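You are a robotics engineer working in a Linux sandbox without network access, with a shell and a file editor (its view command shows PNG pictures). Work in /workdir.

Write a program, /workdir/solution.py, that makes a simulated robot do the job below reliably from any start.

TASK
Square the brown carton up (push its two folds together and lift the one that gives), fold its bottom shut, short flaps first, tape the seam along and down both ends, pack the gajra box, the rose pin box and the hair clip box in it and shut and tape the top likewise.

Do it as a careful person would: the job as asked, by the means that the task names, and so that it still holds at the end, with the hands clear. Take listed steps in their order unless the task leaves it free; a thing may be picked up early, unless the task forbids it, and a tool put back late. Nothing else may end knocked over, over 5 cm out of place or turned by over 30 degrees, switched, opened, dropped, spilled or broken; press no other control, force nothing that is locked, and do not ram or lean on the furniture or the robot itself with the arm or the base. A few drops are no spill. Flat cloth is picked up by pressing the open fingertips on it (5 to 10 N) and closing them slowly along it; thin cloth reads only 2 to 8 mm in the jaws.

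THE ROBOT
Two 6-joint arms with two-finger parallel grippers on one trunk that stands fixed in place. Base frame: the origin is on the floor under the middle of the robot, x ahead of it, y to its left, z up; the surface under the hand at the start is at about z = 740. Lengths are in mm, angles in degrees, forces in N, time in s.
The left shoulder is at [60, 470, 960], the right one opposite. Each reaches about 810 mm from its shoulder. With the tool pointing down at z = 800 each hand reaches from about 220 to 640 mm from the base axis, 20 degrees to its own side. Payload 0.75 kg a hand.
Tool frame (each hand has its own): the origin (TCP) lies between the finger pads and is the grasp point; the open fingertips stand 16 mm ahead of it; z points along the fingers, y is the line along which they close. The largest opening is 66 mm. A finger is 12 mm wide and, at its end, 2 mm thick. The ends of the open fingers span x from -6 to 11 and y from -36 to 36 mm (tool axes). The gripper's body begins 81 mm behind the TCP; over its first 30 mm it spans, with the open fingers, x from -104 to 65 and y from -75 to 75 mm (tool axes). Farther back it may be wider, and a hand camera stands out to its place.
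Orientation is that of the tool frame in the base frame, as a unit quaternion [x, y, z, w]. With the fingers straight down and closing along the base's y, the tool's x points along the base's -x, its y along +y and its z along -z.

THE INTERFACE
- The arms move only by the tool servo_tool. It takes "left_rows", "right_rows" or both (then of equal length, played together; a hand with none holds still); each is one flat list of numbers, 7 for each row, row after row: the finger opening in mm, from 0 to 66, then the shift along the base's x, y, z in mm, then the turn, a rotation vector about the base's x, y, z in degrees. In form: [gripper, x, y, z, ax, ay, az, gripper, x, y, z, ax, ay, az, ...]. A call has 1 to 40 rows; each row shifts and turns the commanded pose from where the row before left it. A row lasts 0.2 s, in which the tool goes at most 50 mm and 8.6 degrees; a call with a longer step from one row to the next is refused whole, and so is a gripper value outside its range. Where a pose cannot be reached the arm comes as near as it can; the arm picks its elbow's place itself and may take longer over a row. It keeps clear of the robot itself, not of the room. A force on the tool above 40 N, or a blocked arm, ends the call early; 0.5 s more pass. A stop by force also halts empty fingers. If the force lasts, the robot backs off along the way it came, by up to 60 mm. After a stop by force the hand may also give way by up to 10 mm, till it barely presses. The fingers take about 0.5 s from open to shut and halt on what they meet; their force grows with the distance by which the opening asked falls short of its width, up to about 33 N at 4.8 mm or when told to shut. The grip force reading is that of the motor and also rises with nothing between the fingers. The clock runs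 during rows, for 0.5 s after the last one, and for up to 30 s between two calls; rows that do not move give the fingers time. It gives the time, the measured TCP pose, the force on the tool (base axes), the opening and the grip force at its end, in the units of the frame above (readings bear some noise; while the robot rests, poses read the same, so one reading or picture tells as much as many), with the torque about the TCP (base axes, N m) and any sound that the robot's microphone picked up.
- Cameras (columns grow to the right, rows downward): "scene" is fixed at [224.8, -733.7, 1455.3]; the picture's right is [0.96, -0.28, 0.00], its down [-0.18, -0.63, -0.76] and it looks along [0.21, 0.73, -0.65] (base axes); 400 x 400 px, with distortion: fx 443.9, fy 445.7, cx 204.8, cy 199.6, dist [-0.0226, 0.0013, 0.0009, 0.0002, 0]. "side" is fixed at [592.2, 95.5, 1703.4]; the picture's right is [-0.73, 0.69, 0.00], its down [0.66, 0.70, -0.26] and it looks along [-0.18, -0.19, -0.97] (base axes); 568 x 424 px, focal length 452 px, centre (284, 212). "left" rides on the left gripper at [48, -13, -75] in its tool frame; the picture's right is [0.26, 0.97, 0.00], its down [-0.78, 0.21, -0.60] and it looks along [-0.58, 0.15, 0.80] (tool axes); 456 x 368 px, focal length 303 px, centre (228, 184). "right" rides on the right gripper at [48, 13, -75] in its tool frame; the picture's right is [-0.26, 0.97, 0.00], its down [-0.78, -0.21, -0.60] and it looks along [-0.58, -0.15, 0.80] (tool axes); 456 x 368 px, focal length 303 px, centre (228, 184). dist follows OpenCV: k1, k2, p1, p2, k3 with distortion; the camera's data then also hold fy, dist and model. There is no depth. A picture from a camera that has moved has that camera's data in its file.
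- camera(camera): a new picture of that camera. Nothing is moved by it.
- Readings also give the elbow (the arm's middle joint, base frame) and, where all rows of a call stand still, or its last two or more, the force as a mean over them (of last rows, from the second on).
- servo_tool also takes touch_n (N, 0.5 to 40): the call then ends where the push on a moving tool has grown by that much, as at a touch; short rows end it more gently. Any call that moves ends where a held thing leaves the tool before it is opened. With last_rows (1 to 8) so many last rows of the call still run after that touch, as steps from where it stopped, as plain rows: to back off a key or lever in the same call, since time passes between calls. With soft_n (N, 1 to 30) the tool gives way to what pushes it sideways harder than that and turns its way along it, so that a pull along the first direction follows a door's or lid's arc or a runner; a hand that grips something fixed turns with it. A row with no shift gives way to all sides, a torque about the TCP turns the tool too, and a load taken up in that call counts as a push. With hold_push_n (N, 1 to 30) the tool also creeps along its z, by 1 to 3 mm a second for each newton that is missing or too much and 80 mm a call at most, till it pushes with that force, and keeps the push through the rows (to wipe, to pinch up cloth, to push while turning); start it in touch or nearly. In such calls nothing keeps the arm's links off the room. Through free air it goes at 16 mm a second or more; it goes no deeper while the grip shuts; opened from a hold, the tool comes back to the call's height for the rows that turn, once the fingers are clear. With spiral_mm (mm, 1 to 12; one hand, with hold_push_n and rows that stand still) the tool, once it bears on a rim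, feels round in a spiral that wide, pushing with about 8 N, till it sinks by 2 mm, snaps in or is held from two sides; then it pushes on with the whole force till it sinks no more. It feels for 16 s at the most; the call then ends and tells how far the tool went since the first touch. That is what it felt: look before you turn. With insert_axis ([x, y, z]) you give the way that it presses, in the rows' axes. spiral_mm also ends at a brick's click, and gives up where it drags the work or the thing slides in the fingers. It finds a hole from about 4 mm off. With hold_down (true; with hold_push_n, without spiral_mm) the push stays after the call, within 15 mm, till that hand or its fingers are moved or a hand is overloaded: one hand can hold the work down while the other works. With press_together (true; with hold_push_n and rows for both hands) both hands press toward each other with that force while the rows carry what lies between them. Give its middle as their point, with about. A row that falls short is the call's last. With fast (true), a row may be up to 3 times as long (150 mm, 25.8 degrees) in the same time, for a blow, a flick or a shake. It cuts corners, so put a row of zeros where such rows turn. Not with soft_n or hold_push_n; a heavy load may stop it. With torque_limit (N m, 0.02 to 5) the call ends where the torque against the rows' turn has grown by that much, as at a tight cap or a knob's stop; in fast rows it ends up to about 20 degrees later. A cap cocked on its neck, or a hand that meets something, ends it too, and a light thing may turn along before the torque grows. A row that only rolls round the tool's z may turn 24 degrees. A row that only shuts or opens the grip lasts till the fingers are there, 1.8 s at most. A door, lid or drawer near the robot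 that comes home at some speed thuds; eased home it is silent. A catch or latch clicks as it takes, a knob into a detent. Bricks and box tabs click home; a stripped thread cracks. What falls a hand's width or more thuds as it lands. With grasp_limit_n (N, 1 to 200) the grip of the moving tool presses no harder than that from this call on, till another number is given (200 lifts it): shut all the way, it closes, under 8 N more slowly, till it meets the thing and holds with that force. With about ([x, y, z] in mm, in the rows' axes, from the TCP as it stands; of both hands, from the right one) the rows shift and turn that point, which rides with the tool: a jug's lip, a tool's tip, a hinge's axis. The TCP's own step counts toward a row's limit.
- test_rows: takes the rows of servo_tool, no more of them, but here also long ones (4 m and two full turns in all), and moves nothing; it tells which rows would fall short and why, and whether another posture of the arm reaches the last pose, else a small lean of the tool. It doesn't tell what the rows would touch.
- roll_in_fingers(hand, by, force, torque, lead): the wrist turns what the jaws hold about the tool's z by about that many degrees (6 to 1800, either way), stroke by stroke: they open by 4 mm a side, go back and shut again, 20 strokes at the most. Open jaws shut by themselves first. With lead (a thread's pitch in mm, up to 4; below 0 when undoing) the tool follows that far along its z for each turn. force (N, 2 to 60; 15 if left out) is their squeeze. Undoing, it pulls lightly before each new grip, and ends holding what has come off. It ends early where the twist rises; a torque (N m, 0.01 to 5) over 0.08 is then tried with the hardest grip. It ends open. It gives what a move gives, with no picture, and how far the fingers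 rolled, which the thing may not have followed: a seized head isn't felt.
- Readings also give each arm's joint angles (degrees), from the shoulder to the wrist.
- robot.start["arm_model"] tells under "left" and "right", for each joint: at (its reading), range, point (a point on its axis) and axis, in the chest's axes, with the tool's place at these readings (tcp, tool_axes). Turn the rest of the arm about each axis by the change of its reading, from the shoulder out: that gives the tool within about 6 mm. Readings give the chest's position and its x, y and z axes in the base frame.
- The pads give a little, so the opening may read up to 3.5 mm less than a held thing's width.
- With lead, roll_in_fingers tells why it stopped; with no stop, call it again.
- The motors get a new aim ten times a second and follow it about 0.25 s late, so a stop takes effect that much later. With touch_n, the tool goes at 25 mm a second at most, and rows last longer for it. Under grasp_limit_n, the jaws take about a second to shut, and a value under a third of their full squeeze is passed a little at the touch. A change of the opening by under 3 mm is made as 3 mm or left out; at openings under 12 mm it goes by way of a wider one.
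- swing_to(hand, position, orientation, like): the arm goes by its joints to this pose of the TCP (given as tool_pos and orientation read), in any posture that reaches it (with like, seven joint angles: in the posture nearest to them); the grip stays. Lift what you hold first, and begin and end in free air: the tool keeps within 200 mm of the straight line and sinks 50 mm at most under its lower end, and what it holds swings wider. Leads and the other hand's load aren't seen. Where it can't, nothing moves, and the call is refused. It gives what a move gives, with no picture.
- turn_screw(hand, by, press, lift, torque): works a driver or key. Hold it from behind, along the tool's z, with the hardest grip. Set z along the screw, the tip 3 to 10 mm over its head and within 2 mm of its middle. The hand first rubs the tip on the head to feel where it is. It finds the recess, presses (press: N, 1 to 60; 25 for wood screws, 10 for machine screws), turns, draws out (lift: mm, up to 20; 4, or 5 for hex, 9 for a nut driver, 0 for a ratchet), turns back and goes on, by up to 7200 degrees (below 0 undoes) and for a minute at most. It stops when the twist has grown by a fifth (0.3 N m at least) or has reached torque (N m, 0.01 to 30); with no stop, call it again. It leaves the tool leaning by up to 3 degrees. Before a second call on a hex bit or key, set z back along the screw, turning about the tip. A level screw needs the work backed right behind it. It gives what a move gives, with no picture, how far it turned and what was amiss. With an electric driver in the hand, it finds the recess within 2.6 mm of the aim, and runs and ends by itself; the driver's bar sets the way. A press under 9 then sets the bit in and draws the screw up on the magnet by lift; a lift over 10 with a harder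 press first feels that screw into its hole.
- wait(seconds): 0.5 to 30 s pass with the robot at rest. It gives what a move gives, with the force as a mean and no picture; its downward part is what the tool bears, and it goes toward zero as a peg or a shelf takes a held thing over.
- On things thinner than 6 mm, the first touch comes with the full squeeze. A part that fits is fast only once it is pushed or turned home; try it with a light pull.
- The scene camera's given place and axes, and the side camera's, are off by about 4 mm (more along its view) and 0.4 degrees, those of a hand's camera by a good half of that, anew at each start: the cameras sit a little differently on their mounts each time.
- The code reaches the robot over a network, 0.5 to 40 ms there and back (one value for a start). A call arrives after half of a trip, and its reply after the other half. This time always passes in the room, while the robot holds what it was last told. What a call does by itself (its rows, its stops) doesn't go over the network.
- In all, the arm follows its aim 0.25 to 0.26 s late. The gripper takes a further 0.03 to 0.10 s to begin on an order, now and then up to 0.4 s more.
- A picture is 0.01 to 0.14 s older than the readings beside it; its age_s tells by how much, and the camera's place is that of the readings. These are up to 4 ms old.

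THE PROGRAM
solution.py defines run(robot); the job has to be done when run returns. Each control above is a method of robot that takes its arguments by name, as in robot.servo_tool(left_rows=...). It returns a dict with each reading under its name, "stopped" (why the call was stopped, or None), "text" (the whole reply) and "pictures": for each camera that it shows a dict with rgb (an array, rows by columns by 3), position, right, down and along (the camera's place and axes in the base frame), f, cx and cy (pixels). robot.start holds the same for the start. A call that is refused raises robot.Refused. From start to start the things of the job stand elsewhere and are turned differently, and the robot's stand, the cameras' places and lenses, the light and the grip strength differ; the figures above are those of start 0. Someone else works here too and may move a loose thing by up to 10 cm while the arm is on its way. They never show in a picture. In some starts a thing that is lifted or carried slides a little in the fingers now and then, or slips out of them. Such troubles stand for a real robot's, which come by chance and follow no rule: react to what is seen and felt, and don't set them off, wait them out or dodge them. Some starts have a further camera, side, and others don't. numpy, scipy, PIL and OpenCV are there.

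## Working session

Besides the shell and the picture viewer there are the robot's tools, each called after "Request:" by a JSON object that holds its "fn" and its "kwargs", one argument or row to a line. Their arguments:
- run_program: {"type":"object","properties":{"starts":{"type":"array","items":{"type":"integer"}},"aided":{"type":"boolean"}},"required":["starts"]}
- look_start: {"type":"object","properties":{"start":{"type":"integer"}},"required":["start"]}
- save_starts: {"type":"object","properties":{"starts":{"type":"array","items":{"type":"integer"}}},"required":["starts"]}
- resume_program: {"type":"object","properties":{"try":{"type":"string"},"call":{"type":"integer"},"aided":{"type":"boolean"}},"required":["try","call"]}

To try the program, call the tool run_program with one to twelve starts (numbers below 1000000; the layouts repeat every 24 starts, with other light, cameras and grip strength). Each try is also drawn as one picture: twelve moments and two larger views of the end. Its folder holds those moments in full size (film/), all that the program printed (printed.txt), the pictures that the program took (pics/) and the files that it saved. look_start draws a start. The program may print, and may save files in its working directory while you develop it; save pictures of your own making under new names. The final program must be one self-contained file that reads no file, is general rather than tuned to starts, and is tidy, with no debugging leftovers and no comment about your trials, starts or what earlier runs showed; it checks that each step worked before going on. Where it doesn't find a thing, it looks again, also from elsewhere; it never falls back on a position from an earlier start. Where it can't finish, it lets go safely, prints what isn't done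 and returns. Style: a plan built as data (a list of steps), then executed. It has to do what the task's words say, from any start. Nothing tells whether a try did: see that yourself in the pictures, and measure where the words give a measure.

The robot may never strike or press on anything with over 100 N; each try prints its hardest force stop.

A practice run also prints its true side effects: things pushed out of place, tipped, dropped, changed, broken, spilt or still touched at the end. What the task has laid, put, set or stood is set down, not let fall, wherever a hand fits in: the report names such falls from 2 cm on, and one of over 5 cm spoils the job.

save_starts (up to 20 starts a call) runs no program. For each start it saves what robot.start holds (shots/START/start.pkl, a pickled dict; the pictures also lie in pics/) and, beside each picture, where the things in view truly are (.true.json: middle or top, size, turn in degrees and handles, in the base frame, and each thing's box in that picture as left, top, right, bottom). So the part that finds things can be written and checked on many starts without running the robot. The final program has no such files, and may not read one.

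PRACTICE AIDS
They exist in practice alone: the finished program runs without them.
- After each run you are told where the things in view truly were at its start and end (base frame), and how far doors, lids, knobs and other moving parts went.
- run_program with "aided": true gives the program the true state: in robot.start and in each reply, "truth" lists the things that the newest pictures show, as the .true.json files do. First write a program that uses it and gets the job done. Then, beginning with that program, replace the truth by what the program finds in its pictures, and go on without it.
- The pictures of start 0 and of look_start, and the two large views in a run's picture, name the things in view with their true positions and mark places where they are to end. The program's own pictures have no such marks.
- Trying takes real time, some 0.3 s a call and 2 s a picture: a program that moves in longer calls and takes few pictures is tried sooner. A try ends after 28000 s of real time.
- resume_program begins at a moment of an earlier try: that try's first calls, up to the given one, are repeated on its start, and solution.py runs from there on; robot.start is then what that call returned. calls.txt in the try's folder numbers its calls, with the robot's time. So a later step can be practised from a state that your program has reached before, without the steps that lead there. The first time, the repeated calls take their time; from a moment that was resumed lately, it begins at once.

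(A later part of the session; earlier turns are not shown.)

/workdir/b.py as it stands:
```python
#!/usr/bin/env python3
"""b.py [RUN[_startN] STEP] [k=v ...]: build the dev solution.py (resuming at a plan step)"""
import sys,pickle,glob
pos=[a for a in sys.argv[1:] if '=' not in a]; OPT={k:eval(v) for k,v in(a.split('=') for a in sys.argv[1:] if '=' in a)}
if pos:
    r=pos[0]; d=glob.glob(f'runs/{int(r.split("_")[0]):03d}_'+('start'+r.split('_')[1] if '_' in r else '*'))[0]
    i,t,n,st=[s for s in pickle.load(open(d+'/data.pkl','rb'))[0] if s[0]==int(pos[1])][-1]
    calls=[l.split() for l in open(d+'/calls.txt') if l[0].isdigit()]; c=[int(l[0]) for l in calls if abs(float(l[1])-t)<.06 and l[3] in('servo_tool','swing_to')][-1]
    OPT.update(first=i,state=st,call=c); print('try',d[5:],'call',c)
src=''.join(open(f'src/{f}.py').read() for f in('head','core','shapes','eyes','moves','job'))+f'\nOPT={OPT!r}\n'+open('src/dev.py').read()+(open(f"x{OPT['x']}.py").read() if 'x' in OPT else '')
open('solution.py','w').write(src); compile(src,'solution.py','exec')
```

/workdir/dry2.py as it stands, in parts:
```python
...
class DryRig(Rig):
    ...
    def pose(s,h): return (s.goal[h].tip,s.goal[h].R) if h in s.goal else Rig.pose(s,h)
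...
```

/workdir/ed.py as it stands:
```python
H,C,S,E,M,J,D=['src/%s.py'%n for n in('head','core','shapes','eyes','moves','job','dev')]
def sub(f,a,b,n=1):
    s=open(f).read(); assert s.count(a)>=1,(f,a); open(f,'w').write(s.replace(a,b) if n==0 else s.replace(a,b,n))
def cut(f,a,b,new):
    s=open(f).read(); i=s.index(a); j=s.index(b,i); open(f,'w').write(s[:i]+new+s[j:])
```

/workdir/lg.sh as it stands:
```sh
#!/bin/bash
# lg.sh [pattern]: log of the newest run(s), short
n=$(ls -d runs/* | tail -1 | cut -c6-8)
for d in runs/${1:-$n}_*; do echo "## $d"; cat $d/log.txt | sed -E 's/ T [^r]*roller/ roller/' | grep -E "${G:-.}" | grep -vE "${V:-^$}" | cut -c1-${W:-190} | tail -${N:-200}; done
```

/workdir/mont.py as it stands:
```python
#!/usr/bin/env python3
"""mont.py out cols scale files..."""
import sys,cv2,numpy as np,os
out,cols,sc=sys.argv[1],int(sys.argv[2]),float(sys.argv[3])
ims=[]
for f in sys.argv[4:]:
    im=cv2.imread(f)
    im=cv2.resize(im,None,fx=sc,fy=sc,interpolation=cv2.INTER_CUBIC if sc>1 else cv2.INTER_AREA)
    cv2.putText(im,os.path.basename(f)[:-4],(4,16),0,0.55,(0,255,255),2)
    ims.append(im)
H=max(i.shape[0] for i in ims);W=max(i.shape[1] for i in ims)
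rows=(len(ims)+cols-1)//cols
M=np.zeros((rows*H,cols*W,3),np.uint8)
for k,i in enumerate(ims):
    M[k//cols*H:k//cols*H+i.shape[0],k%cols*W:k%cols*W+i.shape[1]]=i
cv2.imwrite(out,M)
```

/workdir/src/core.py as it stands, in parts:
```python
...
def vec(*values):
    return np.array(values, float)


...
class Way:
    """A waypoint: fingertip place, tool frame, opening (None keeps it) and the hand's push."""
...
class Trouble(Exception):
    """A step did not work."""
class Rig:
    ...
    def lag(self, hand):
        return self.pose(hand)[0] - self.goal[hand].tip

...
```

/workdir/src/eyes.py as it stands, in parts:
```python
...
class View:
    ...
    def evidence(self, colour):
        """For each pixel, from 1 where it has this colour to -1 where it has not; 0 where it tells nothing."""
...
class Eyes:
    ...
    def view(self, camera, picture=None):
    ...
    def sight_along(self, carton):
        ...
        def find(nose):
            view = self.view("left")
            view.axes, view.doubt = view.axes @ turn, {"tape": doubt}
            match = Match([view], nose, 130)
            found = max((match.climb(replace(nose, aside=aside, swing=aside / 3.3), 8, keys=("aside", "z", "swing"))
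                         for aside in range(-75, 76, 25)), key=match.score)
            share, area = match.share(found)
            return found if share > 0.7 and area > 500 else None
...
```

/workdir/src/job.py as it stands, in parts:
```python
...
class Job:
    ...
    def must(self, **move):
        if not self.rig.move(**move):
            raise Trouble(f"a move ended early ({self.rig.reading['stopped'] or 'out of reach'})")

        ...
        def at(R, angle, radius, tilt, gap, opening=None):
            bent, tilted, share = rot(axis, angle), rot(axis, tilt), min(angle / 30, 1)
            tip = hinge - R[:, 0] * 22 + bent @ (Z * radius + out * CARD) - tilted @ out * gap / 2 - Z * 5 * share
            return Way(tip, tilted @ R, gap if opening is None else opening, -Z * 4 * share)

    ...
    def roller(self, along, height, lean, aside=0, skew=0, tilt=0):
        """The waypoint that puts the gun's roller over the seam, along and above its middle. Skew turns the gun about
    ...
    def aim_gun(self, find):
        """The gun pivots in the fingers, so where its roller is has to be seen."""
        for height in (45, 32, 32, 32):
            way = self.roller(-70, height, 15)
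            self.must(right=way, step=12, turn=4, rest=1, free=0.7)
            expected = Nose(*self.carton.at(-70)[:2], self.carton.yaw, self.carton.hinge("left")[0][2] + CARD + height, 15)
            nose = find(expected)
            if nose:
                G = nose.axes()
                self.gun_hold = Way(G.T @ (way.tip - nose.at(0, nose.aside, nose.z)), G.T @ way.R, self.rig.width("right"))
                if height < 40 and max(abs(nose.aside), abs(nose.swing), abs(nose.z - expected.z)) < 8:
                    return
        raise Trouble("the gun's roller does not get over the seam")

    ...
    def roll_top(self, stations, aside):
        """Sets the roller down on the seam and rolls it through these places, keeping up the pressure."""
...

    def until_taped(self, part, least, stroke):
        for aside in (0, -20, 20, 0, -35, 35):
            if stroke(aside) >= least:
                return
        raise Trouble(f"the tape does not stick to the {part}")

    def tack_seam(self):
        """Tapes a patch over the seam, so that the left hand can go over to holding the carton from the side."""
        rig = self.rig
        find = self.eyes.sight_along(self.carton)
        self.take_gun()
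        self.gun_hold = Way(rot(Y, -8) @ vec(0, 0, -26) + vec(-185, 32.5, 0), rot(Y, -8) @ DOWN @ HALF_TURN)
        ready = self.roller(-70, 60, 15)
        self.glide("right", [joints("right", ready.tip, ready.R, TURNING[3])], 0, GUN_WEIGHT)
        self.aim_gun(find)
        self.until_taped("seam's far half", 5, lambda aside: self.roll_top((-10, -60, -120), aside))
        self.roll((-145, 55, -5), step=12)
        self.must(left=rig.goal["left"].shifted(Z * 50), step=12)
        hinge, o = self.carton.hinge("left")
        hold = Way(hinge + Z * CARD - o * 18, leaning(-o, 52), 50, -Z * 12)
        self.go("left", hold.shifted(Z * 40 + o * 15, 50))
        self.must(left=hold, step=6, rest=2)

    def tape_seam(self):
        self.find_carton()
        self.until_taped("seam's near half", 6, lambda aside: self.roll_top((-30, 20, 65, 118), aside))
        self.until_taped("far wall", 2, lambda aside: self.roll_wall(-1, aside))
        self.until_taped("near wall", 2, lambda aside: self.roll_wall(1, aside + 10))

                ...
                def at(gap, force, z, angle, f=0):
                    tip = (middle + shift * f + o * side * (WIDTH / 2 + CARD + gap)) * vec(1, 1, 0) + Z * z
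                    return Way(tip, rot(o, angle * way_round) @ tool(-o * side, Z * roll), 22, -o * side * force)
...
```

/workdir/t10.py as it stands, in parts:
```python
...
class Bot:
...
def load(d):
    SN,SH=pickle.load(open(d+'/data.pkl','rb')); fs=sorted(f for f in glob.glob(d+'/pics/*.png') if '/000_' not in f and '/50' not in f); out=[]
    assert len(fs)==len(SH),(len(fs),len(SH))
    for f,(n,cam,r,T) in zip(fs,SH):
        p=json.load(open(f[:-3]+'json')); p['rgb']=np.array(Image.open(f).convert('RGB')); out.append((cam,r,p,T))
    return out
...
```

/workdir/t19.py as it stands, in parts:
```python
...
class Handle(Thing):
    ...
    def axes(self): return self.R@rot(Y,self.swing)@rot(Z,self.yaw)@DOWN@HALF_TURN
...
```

```bash
cd /workdir && ./lg.sh | sed -E 's/ F\[[^]]*\]//; s/ lag[0-9]+//; s/\.([ ]|\])/\1/g; s/^ +\[[0-9]+\|[0-9]+\]//'
```

```text
## runs/092_start2
== 9 tack the bottom's seam [447|159] T 373,-20,167 sh91 f90,86,90,90
  gun red t 429,-432,4 err 2,0,0
 R[388 -453 743] e[0 0 0] g54 T 373,-20,167 sh91 f90,86,90,90
 R[389 -454 743] e[2 0 0] g23 T 373,-20,167 sh91 f90,86,90,90
 R[388 -453 902] e[1 0 -1] g22 roller[-251 -376 -119] lean38 sw18 tw-40 rel[ 1 -48 0] in[-179 27 -26]
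  nose -28,0 sw-4 373,-20,167 sh91 f90,86,90,90 roller[-64 31 43] lean14 sw6 tw-3 rel[-1 -12 1] in[-185 33 -15]
  nose 7,-6 sw1 373,-20,167 sh91 f90,86,90,90 roller[-74 -4 22] lean14 sw0 tw-2 rel[-0 -12 1] in[-185 34 -15]
 R[383 -10 1139] e[1 -2 -1] g22 roller[-9 0 45] lean11 sw2 tw-4 rel[ 1 -13 1] in[-185 35 -16]
 R[381 -9 1107] e[-1 0 8] g22 roller[-11 4 14] lean12 sw3 tw-4 rel[ 0 -12 1] in[-185 34 -17]
   HEARD rip
 R[380 -9 1104] e[-1 -1 10] g22 roller[-11 4 11] lean12 sw3 tw-4 rel[ 0 -12 1] in[-185 34 -16]
 R[380 -9 1104] e[-1 -1 13] g22 roller[-8 3 11] lean11 sw3 tw-4 rel[ 0 -12 1] in[-184 34 -16]
   HEARD rip rip
 R[428 -18 1104] e[-3 0 13] g22 roller[-57 7 11] lean11 sw2 tw-2 rel[-1 -12 1] in[-184 33 -15]
   HEARD rip
 R[490 -30 1096] e[0 -1 5] g22 roller[-121 7 3] lean12 sw2 tw-3 rel[ 0 -12 1] in[-184 34 -15]
 R[492 -29 1137] e[2 0 -3] g22 roller[-119 8 45] lean11 sw1 tw-3 rel[-0 -12 1] in[-184 34 -14]
  roll_top ((-10, -60, -120), 0) rips 4 g22
   HEARD snap
 R[387 11 1138] e[1 0 -2] g22 roller[-9 19 45] lean11 sw1 tw-3 rel[ 1 -11 1] in[-185 34 -15]
 R[383 11 1104] e[-2 0 4] g22 roller[-8 20 10] lean12 sw2 tw-3 rel[-0 -12 1] in[-185 34 -16]
 R[383 12 1104] e[-2 1 12] g22 roller[-8 21 11] lean12 sw1 tw-3 rel[-0 -11 1] in[-184 34 -16]
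 R[432 2 1104] e[-2 0 13] g22 roller[-57 23 10] lean12 sw1 tw-2 rel[ 0 -11 1] in[-185 34 -15]
 R[494 -10 1096] e[0 -1 5] g22 roller[-119 22 3] lean11 sw0 tw-2 rel[-0 -11 1] in[-184 34 -14]
 R[494 -9 1140] e[1 0 0] g22 roller[-119 24 47] lean11 sw0 tw-2 rel[-0 -11 1] in[-185 34 -14]
  roll_top ((-10, -60, -120), -20) rips 0 g22
 R[379 -29 1139] e[1 0 -1] g22 roller[-9 -25 47] lean11 sw-1 tw-2 rel[ 0 -10 2] in[-185 34 -15]
 R[377 -30 1103] e[0 -1 4] g22 roller[-10 -24 10] lean11 sw0 tw-2 rel[-0 -10 1] in[-185 33 -16]
 R[377 -28 1103] e[-1 0 11] g22 roller[-8 -23 10] lean11 sw0 tw-2 rel[-0 -10 1] in[-185 34 -16]
 R[427 -37 1103] e[0 1 13] g22 roller[-60 -23 10] lean11 sw-0 tw-3 rel[0 -9 1] in[-185 34 -16]
 R[486 -49 1095] e[0 -1 5] g22 roller[-119 -21 3] lean11 sw-1 tw-1 rel[-1 -9 2] in[-184 34 -14]
 R[489 -49 1139] e[3 -1 -1] g22 roller[-122 -23 48] lean11 sw-1 tw-3 rel[1 -9 1] in[-184 34 -14]
  roll_top ((-10, -60, -120), 20) rips 0 g22
 R[383 -9 1140] e[2 0 0] g22 roller[-10 -9 48] lean11 sw-2 tw-2 rel[-0 -9 2] in[-185 34 -16]
 R[380 -9 1103] e[-1 0 4] g22 roller[-7 -10 12] lean11 sw-1 tw-3 rel[0 -9 1] in[-184 34 -16]
   HEARD rip
 R[382 -8 1103] e[0 0 11] g22 roller[-10 -3 10] lean11 sw0 tw-2 rel[-0 -10 1] in[-185 34 -16]
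   HEARD rip rip
 R[429 -18 1103] e[-1 0 13] g22 roller[-57 -1 10] lean11 sw0 tw-2 rel[-0 -10 1] in[-185 34 -15]
   HEARD rip
 R[490 -28 1095] e[1 0 5] g22 roller[-118 1 4] lean11 sw-0 tw-2 rel[ 0 -10 2] in[-184 34 -15]
 R[492 -29 1138] e[2 0 -2] g22 roller[-118 -3 47] lean11 sw-2 tw-2 rel[-0 -9 1] in[-184 34 -14]
  roll_top ((-10, -60, -120), 0) rips 4 g22
   HEARD snap
 R[389 27 1140] e[1 1 -1] g22 roller[-8 27 48] lean11 sw-1 tw-3 rel[1 -9 1] in[-185 34 -16]
 R[386 27 1103] e[-2 1 4] g22 roller[-4 29 12] lean11 sw-0 tw-3 rel[-0 -10 2] in[-184 34 -16]
 R[388 26 1103] e[0 0 11] g22 roller[-8 29 11] lean11 sw-0 tw-3 rel[0 -9 1] in[-184 34 -16]
 R[435 17 1104] e[-2 0 13] g22 roller[-55 34 10] lean11 sw0 tw-2 rel[-0 -9 2] in[-185 34 -15]
 R[497 5 1096] e[1 -1 5] g22 roller[-117 34 3] lean11 sw-1 tw-1 rel[-1 -9 1] in[-185 34 -15]
 R[499 6 1138] e[3 0 -2] g22 roller[-119 33 46] lean11 sw-1 tw-3 rel[1 -9 1] in[-184 35 -14]
  roll_top ((-10, -60, -120), -35) rips 0 g22
 R[377 -44 1140] e[2 0 0] g22 roller[-13 -45 49] lean11 sw-2 tw-2 rel[-0 -9 1] in[-185 34 -16]
 R[376 -44 1103] e[1 -1 4] g22 roller[-11 -42 11] lean11 sw-1 tw-1 rel[-1 -10 1] in[-184 33 -16]
 R[376 -43 1103] e[1 0 11] g22 roller[-13 -38 10] lean11 sw0 tw-1 rel[-1 -10 1] in[-185 33 -16]
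 R[424 -52 1103] e[0 0 13] g22 roller[-60 -34 10] lean11 sw0 tw-2 rel[-0 -10 1] in[-185 34 -15]
 R[484 -63 1095] e[1 0 5] g22 roller[-122 -34 3] lean11 sw-0 tw-3 rel[ 0 -10 1] in[-184 34 -14]
 R[486 -63 1140] e[3 0 0] g22 roller[-122 -34 48] lean11 sw-1 tw-1 rel[-1 -10 2] in[-185 34 -14]
  roll_top ((-10, -60, -120), 35) rips 0 g22
!! FAILED Trouble("the tape does not stick to the seam's far half") ['run:1846', 'tack_seam:1545', 'until_taped:1534']
[556|253] R[486 -63 1140] e[3 0 0] g22 roller[-122 -34 48] lean11 sw-1 tw-1 rel[-1 -10 2] in[-185 34 -14]
real 211s
```

```bash
cd /workdir && python3 - <<'E'
from ed import *
cut(J,"    def until_taped","    def tack_seam",'''    def until_taped(self, part, least, stroke):
        """Repeats a stroke, more to one side or the other, until the tape has unrolled often enough."""
        for aside in self.aside + vec(0, 18, -18, 36, -36):
            if stroke(aside) >= least:
                self.aside = aside
                return
        raise Trouble(f"the tape does not stick to the {part}")

''')
sub(J,'''5, lambda aside: self.roll_top((-10, -60, -120), aside))''','''4, lambda aside: self.roll_top((-8, -60, -120), aside))''')
sub(J,"self.roll_top((-30, 20, 65, 118), aside)","self.roll_top((-42, 10, 60, 118), aside)")
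sub(J,"        self.aim_gun(find)\n","        self.aim_gun(find)\n        self.aside = 0\n")
E
./b.py 88_2 9 last=11 verbose=2 "hands=['right']"
cat >> lg.sh <<'E'
E
cat > lv.sh <<'E'
#!/bin/bash
./lg.sh $1 | sed -E 's/ F\[[^]]*\]//g; s/ lag[0-9]+//g; s/\.([ ]|\])/\1/g; s/^ +\[[0-9]+\|[0-9]+\]//'
E
chmod +x lv.sh
```

```text
try 088_start2 call 157
```

Request:
{"fn": "resume_program", "kwargs": {
  "try": "088_start2",
  "call": 157,
  "aided": true
}}

```text
start 2: the program ran to its end; ended at 481 s after 26 calls; force stops 0; side effects: carton back bottom is still touched; carton front bottom is still touched; tape gun is still touched; picture: runs/093_start2/film.png
truly, at the start (base frame, mm): brown carton middle [415.0, -110.0, 742.0], turned -98.0 degrees; gajra box middle [347.0, 162.0, 758.0], turned -63.0 degrees; brown carton inside top [376.0, -105.0, 813.0], turned -98.0 degrees; rose pin box middle [447.0, 85.0, 755.0], turned 90.0 degrees; hair clip box middle [583.0, 137.0, 757.0], turned 79.0 degrees; brown carton left bottom flap middle [342.0, -69.0, 748.0], turned to 0.0 degrees (shut 90.0, open 0.0); brown carton front bottom flap middle [334.0, -99.0, 742.0], turned to 0.0 degrees (shut 90.0, open 0.0); brown carton back bottom flap middle [314.0, -237.0, 751.0], turned to 0.0 degrees (shut 90.0, open 0.0); brown carton left wall middle [419.0, -80.0, 748.0], turned to 2.0 degrees (shut 90.0, open 0.0); brown carton back wall middle [395.0, -249.0, 751.0], turned to 178.0 degrees (shut 90.0, open 0.0); brown carton left top flap middle [496.0, -91.0, 748.0], turned to 0.0 degrees (shut 90.0, open 0.0); brown carton front top flap middle [495.0, -122.0, 742.0], turned to 0.0 degrees (shut 90.0, open 0.0); brown carton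 back top flap middle [475.0, -260.0, 751.0], turned to 0.0 degrees (shut 90.0, open 0.0); red tape gun middle [427.0, -432.0, 769.0], turned 4.0 degrees; carton leaflet middle [724.0, -231.0, 873.0], turned -96.0 degrees
truly, at the end (base frame, mm): brown carton middle [359.0, -91.0, 856.0], turned -12.0 degrees; gajra box middle [329.0, 242.0, 758.0], turned 1.0 degrees; brown carton inside top [374.0, -21.0, 896.0], turned -12.0 degrees; rose pin box middle [457.0, 243.0, 755.0], turned 0.0 degrees; hair clip box middle [583.0, 137.0, 757.0], turned 79.0 degrees; brown carton left bottom flap middle [308.0, -6.0, 898.0], turned to 90.0 degrees (shut 90.0, open 0.0); brown carton left wall middle [273.0, 1.0, 856.0], turned to 90.8 degrees (shut 90.0, open 0.0); red tape gun middle [457.0, -31.0, 1080.0], turned -26.0 degrees; brown carton back bottom flap middle [379.0, 15.0, 902.0], turned to 90.3 degrees (shut 90.0, open 0.0); brown carton front bottom flap middle [366.0, -56.0, 904.0], turned to 86.3 degrees (shut 90.0, open 0.0); brown carton back wall middle [387.0, 50.0, 856.0], turned to 89.2 degrees (shut 90.0, open 0.0); brown carton left top flap middle [273.0, 1.0, 779.0], turned to 0.0 degrees (shut 90.0, open 0.0); brown carton right bottom flap middle [437.0, -35.0, 898.0], turned to 90.0 degrees (shut 90.0, open 0.0); brown carton back top flap middle [387.0, 50.0, 775.0], turned to 0.4 degrees (shut 90.0, open 0.0); brown carton right wall middle [472.0, -42.0, 856.0], turned to 90.8 degrees (shut 90.0, open 0.0); brown carton right top flap middle [472.0, -42.0, 779.0], turned to -0.0 degrees (shut 90.0, open 0.0)
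truly, parts that move: brown carton left bottom flap turns from 90 (shut) to 0 (open) degrees: 0 at the start, 0 to 90 on the way, 90 at the end; brown carton front bottom flap turns from 90 (shut) to 0 (open) degrees: 0 at the start, 0 to 86.4 on the way, 86.3 at the end; brown carton back bottom flap turns from 90 (shut) to 0 (open) degrees: 0 at the start, 0 to 90.3 on the way, 90.3 at the end; brown carton left wall turns from 90 (shut) to 0 (open) degrees: 2 at the start, 2 to 90.8 on the way, 90.8 at the end; brown carton back wall turns from 90 (shut) to 0 (open) degrees: 178 at the start, 89.2 to 178 on the way, 89.2 at the end; brown carton left top flap turns from 90 (shut) to 0 (open) degrees: 0 at the start, 0 to 0 on the way, 0 at the end; brown carton front top flap turns from 90 (shut) to 0 (open) degrees: 0 at the start, 0 to 1 on the way, 1 at the end; brown carton back top flap turns from 90 (shut) to 0 (open) degrees: 0 at the start, 0 to 0.4 on the way, 0.4 at the end
```

```bash
cd /workdir && ./lv.sh | sed -n '/== 10/,$p'
```

```text
(no output)
```

```bash
cd /workdir && ./lv.sh; d=runs/093_start2; ./mont.py v/a.png 3 1 $(ls $d/pics/*left.png | grep -v /000_ | tail -6)
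```

```text
## runs/093_start2
== 9 tack the bottom's seam [447|159] T 373,-20,167 sh91 f90,86,90,90
  gun red t 429,-432,4 err 2,0,0
 R[388 -453 743] e[0 0 0] g54 T 373,-20,167 sh91 f90,86,90,90
 R[388 -453 743] e[0 0 0] g23 T 373,-20,167 sh91 f90,86,90,90
 R[389 -453 902] e[1 0 -1] g22 roller[-250 -375 -118] lean38 sw18 tw-40 rel[ 1 -48 -0] in[-178 27 -26]
  nose -12,2 sw-4 373,-20,167 sh91 f90,86,90,90 roller[-64 15 45] lean14 sw1 tw-3 rel[0 -8 1] in[-183 34 -15]
  nose None 373,-20,167 sh91 f90,86,90,90 roller[-66 -1 26] lean13 sw-3 tw-3 rel[1 -8 1] in[-182 34 -15]
  nose None 373,-20,167 sh91 f90,86,90,90 roller[-66 -1 26] lean14 sw-3 tw-3 rel[1 -8 1] in[-182 34 -15]
  nose None 373,-20,167 sh91 f90,86,90,90 roller[-70 -2 26] lean14 sw-3 tw-2 rel[0 -8 1] in[-182 34 -15]
!! FAILED Trouble("the gun's roller does not get over the seam") ['run:1849', 'tack_seam:1546', 'aim_gun:1475']
[480|183] R[435 -9 1114] e[3 -1 -3] g22 roller[-70 -2 26] lean14 sw-3 tw-2 rel[0 -8 1] in[-182 34 -15]
real 62s
```

View /workdir/v/a.png

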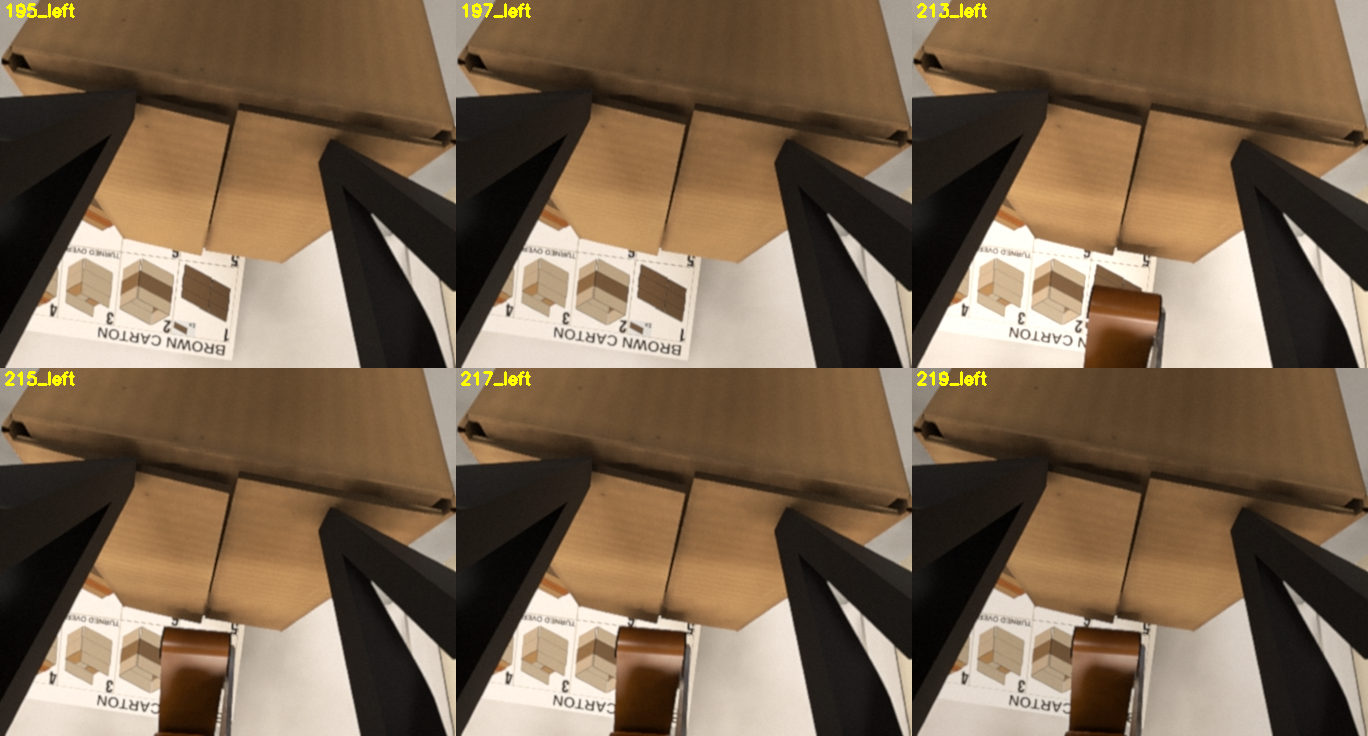

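```bash
cd /workdir && cat > t20.py <<'E'
exec(open('t10.py').read().split("def moved")[0])
import zlib
ims=[]
for d in sys.argv[1:]:
  n=int(d.split('start')[1]); st=pickle.load(open(f'shots/{n}/start.pkl','rb')); job=Job(Bot(st)); rig,eyes=job.rig,job.eyes
  S=pickle.loads(zlib.decompress(pickle.load(open(d+'/data.pkl','rb'))[0][0][3]))[0][2]; rig.zero=S['rig'][2].get('zero',rig.zero); eyes.mount=S['eyes'][2].get('mount',eyes.mount); eyes.white=S['eyes'][2]['white']
  L=[x for x in load(d) if x[0]=='left']; L=[x for x in L if x[1]['left_tool_pos'][0]<330 and x[1]['left_tool_pos'][1]<60]
  V=[]
  for cam,r,p,T in L: rig.reading=r; V.append(eyes.view(cam,p))
  for v in V[-3:-1]:
    dl=v.log-V[0].log; dl-=np.median(dl[:120],axis=(0,1)); 
    ims.append(np.vstack([v.lens['rgb'][200:],*[np.dstack([np.uint8(np.clip(e[200:],0,255))]*3) for e in(127+127*v.evidence('tape'),np.abs(dl).max(axis=2)*300)]]))
cv2.imwrite('v/a.png',np.hstack(ims)[...,::-1])
E
grep -l "nose " runs/0[6-8]*/log.txt; python3 t20.py runs/093_start2 runs/$(grep -l "nose " runs/0[67]*/log.txt runs/080*/log.txt| tail -1 | cut -d/ -f2)
```

```text
runs/077_start1/log.txt
runs/078_start1/log.txt
runs/088_start2/log.txt
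```

View /workdir/v/a.png

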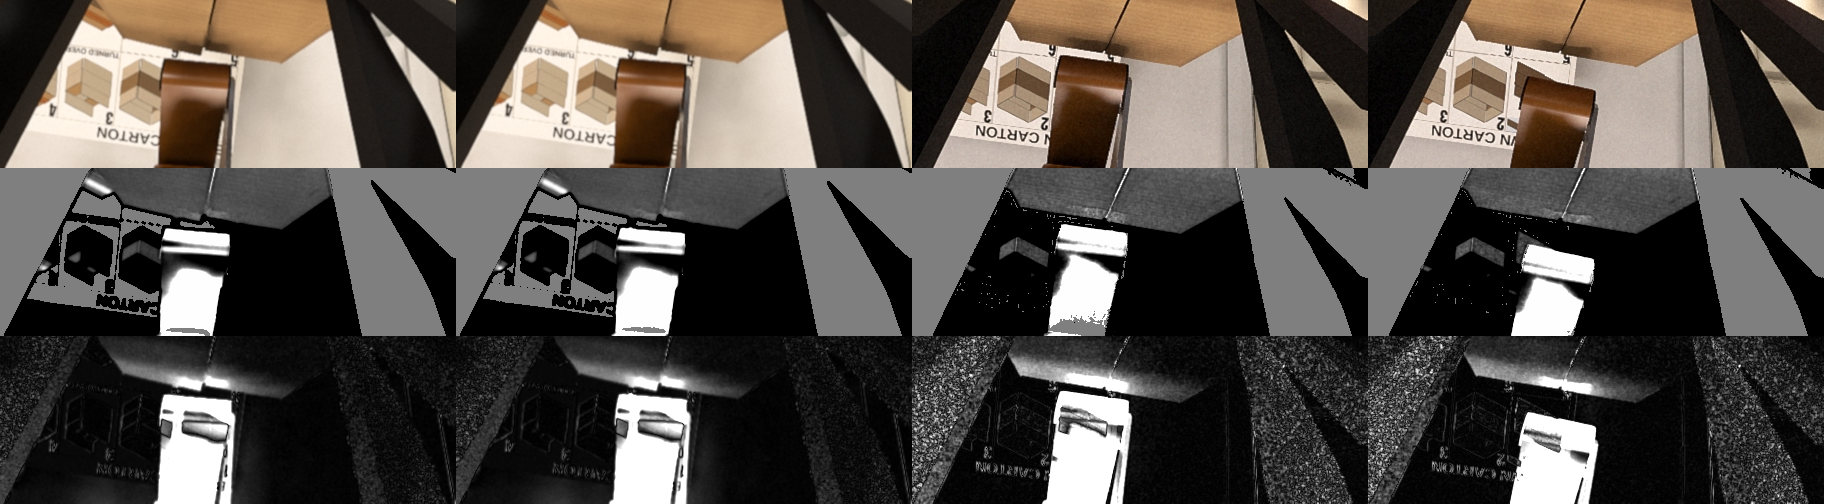

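```bash
cd /workdir && python3 - <<'E'
from ed import *
sub(E,'''            view.axes, view.doubt = view.axes @ turn, {"tape": doubt}
''','''            change = view.log - empty.log
            sheen = (np.abs(change - np.median(change, axis=(0, 1))).max(axis=2) > 0.3) & (view.evidence("tape") < 0)
            view.axes, view.doubt = view.axes @ turn, {"tape": doubt | sheen}
''')
sub(J,'''            way = self.roller(-70, height, 15)
            self.must(right=way, step=12, turn=4, rest=1, free=0.7)
''','''            self.must(right=self.roller(-70, height, 15), step=12, turn=4, rest=1, free=0.7)
''')
sub(J,'''                G = nose.axes()
                self.gun_hold = Way(G.T @ (way.tip - nose.at(0, nose.aside, nose.z)), G.T @ way.R,''','''                G, (tip, R) = nose.axes(), self.rig.pose("right")
                self.gun_hold = Way(G.T @ (tip - nose.at(0, nose.aside, nose.z)), G.T @ R,''')
E
./b.py 88_2 9 last=11 verbose=2 "hands=['right']"
```

```text
try 088_start2 call 157
```

Request:
{"fn": "resume_program", "kwargs": {
  "try": "088_start2",
  "call": 157,
  "aided": true
}}

```text
start 2: the program ran to its end; ended at 720 s after 283 calls; force stops 0; side effects: carton back is still touched; tape gun is still touched; picture: runs/094_start2/film.png
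truly, at the start (base frame, mm): brown carton middle [415.0, -110.0, 742.0], turned -98.0 degrees; gajra box middle [347.0, 162.0, 758.0], turned -63.0 degrees; brown carton inside top [376.0, -105.0, 813.0], turned -98.0 degrees; rose pin box middle [447.0, 85.0, 755.0], turned 90.0 degrees; hair clip box middle [583.0, 137.0, 757.0], turned 79.0 degrees; brown carton left bottom flap middle [342.0, -69.0, 748.0], turned to 0.0 degrees (shut 90.0, open 0.0); brown carton front bottom flap middle [334.0, -99.0, 742.0], turned to 0.0 degrees (shut 90.0, open 0.0); brown carton back bottom flap middle [314.0, -237.0, 751.0], turned to 0.0 degrees (shut 90.0, open 0.0); brown carton left wall middle [419.0, -80.0, 748.0], turned to 2.0 degrees (shut 90.0, open 0.0); brown carton back wall middle [395.0, -249.0, 751.0], turned to 178.0 degrees (shut 90.0, open 0.0); brown carton left top flap middle [496.0, -91.0, 748.0], turned to 0.0 degrees (shut 90.0, open 0.0); brown carton front top flap middle [495.0, -122.0, 742.0], turned to 0.0 degrees (shut 90.0, open 0.0); brown carton back top flap middle [475.0, -260.0, 751.0], turned to 0.0 degrees (shut 90.0, open 0.0); red tape gun middle [427.0, -432.0, 769.0], turned 4.0 degrees; carton leaflet middle [724.0, -231.0, 873.0], turned -96.0 degrees
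truly, at the end (base frame, mm): brown carton middle [389.0, -113.0, 856.0], turned -4.0 degrees; gajra box middle [329.0, 242.0, 758.0], turned 1.0 degrees; brown carton inside top [395.0, -42.0, 896.0], turned -4.0 degrees; rose pin box middle [457.0, 243.0, 755.0], turned 0.0 degrees; hair clip box middle [583.0, 137.0, 757.0], turned 79.0 degrees; brown carton back bottom flap middle [395.0, -6.0, 902.0], turned to 89.9 degrees (shut 90.0, open 0.0); brown carton back wall middle [398.0, 30.0, 856.0], turned to 89.1 degrees (shut 90.0, open 0.0); red tape gun middle [371.0, -66.0, 1090.0], turned 0.0 degrees; brown carton left bottom flap middle [328.0, -36.0, 898.0], turned to 89.7 degrees (shut 90.0, open 0.0); brown carton right bottom flap middle [459.0, -47.0, 898.0], turned to 89.7 degrees (shut 90.0, open 0.0); brown carton front bottom flap middle [392.0, -78.0, 902.0], turned to 89.9 degrees (shut 90.0, open 0.0); brown carton left wall middle [292.0, -34.0, 856.0], turned to 90.9 degrees (shut 90.0, open 0.0); brown carton back top flap middle [398.0, 31.0, 775.0], turned to -1.1 degrees (shut 90.0, open 0.0); brown carton right wall middle [495.0, -49.0, 856.0], turned to 90.9 degrees (shut 90.0, open 0.0); brown carton left top flap middle [292.0, -34.0, 779.0], turned to -0.0 degrees (shut 90.0, open 0.0); brown carton right top flap middle [495.0, -50.0, 779.0], turned to -0.0 degrees (shut 90.0, open 0.0)
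truly, parts that move: brown carton left bottom flap turns from 90 (shut) to 0 (open) degrees: 0 at the start, 0 to 90 on the way, 89.7 at the end; brown carton front bottom flap turns from 90 (shut) to 0 (open) degrees: 0 at the start, 0 to 90.3 on the way, 89.9 at the end; brown carton back bottom flap turns from 90 (shut) to 0 (open) degrees: 0 at the start, 0 to 90.3 on the way, 89.9 at the end; brown carton left wall turns from 90 (shut) to 0 (open) degrees: 2 at the start, 2 to 90.9 on the way, 90.9 at the end; brown carton back wall turns from 90 (shut) to 0 (open) degrees: 178 at the start, 89.1 to 178 on the way, 89.1 at the end; brown carton left top flap turns from 90 (shut) to 0 (open) degrees: 0 at the start, 0 to 0 on the way, -0 at the end; brown carton front top flap turns from 90 (shut) to 0 (open) degrees: 0 at the start, 0 to 1 on the way, 1 at the end; brown carton back top flap turns from 90 (shut) to 0 (open) degrees: 0 at the start, -3.8 to 1.3 on the way, -1.1 at the end
```

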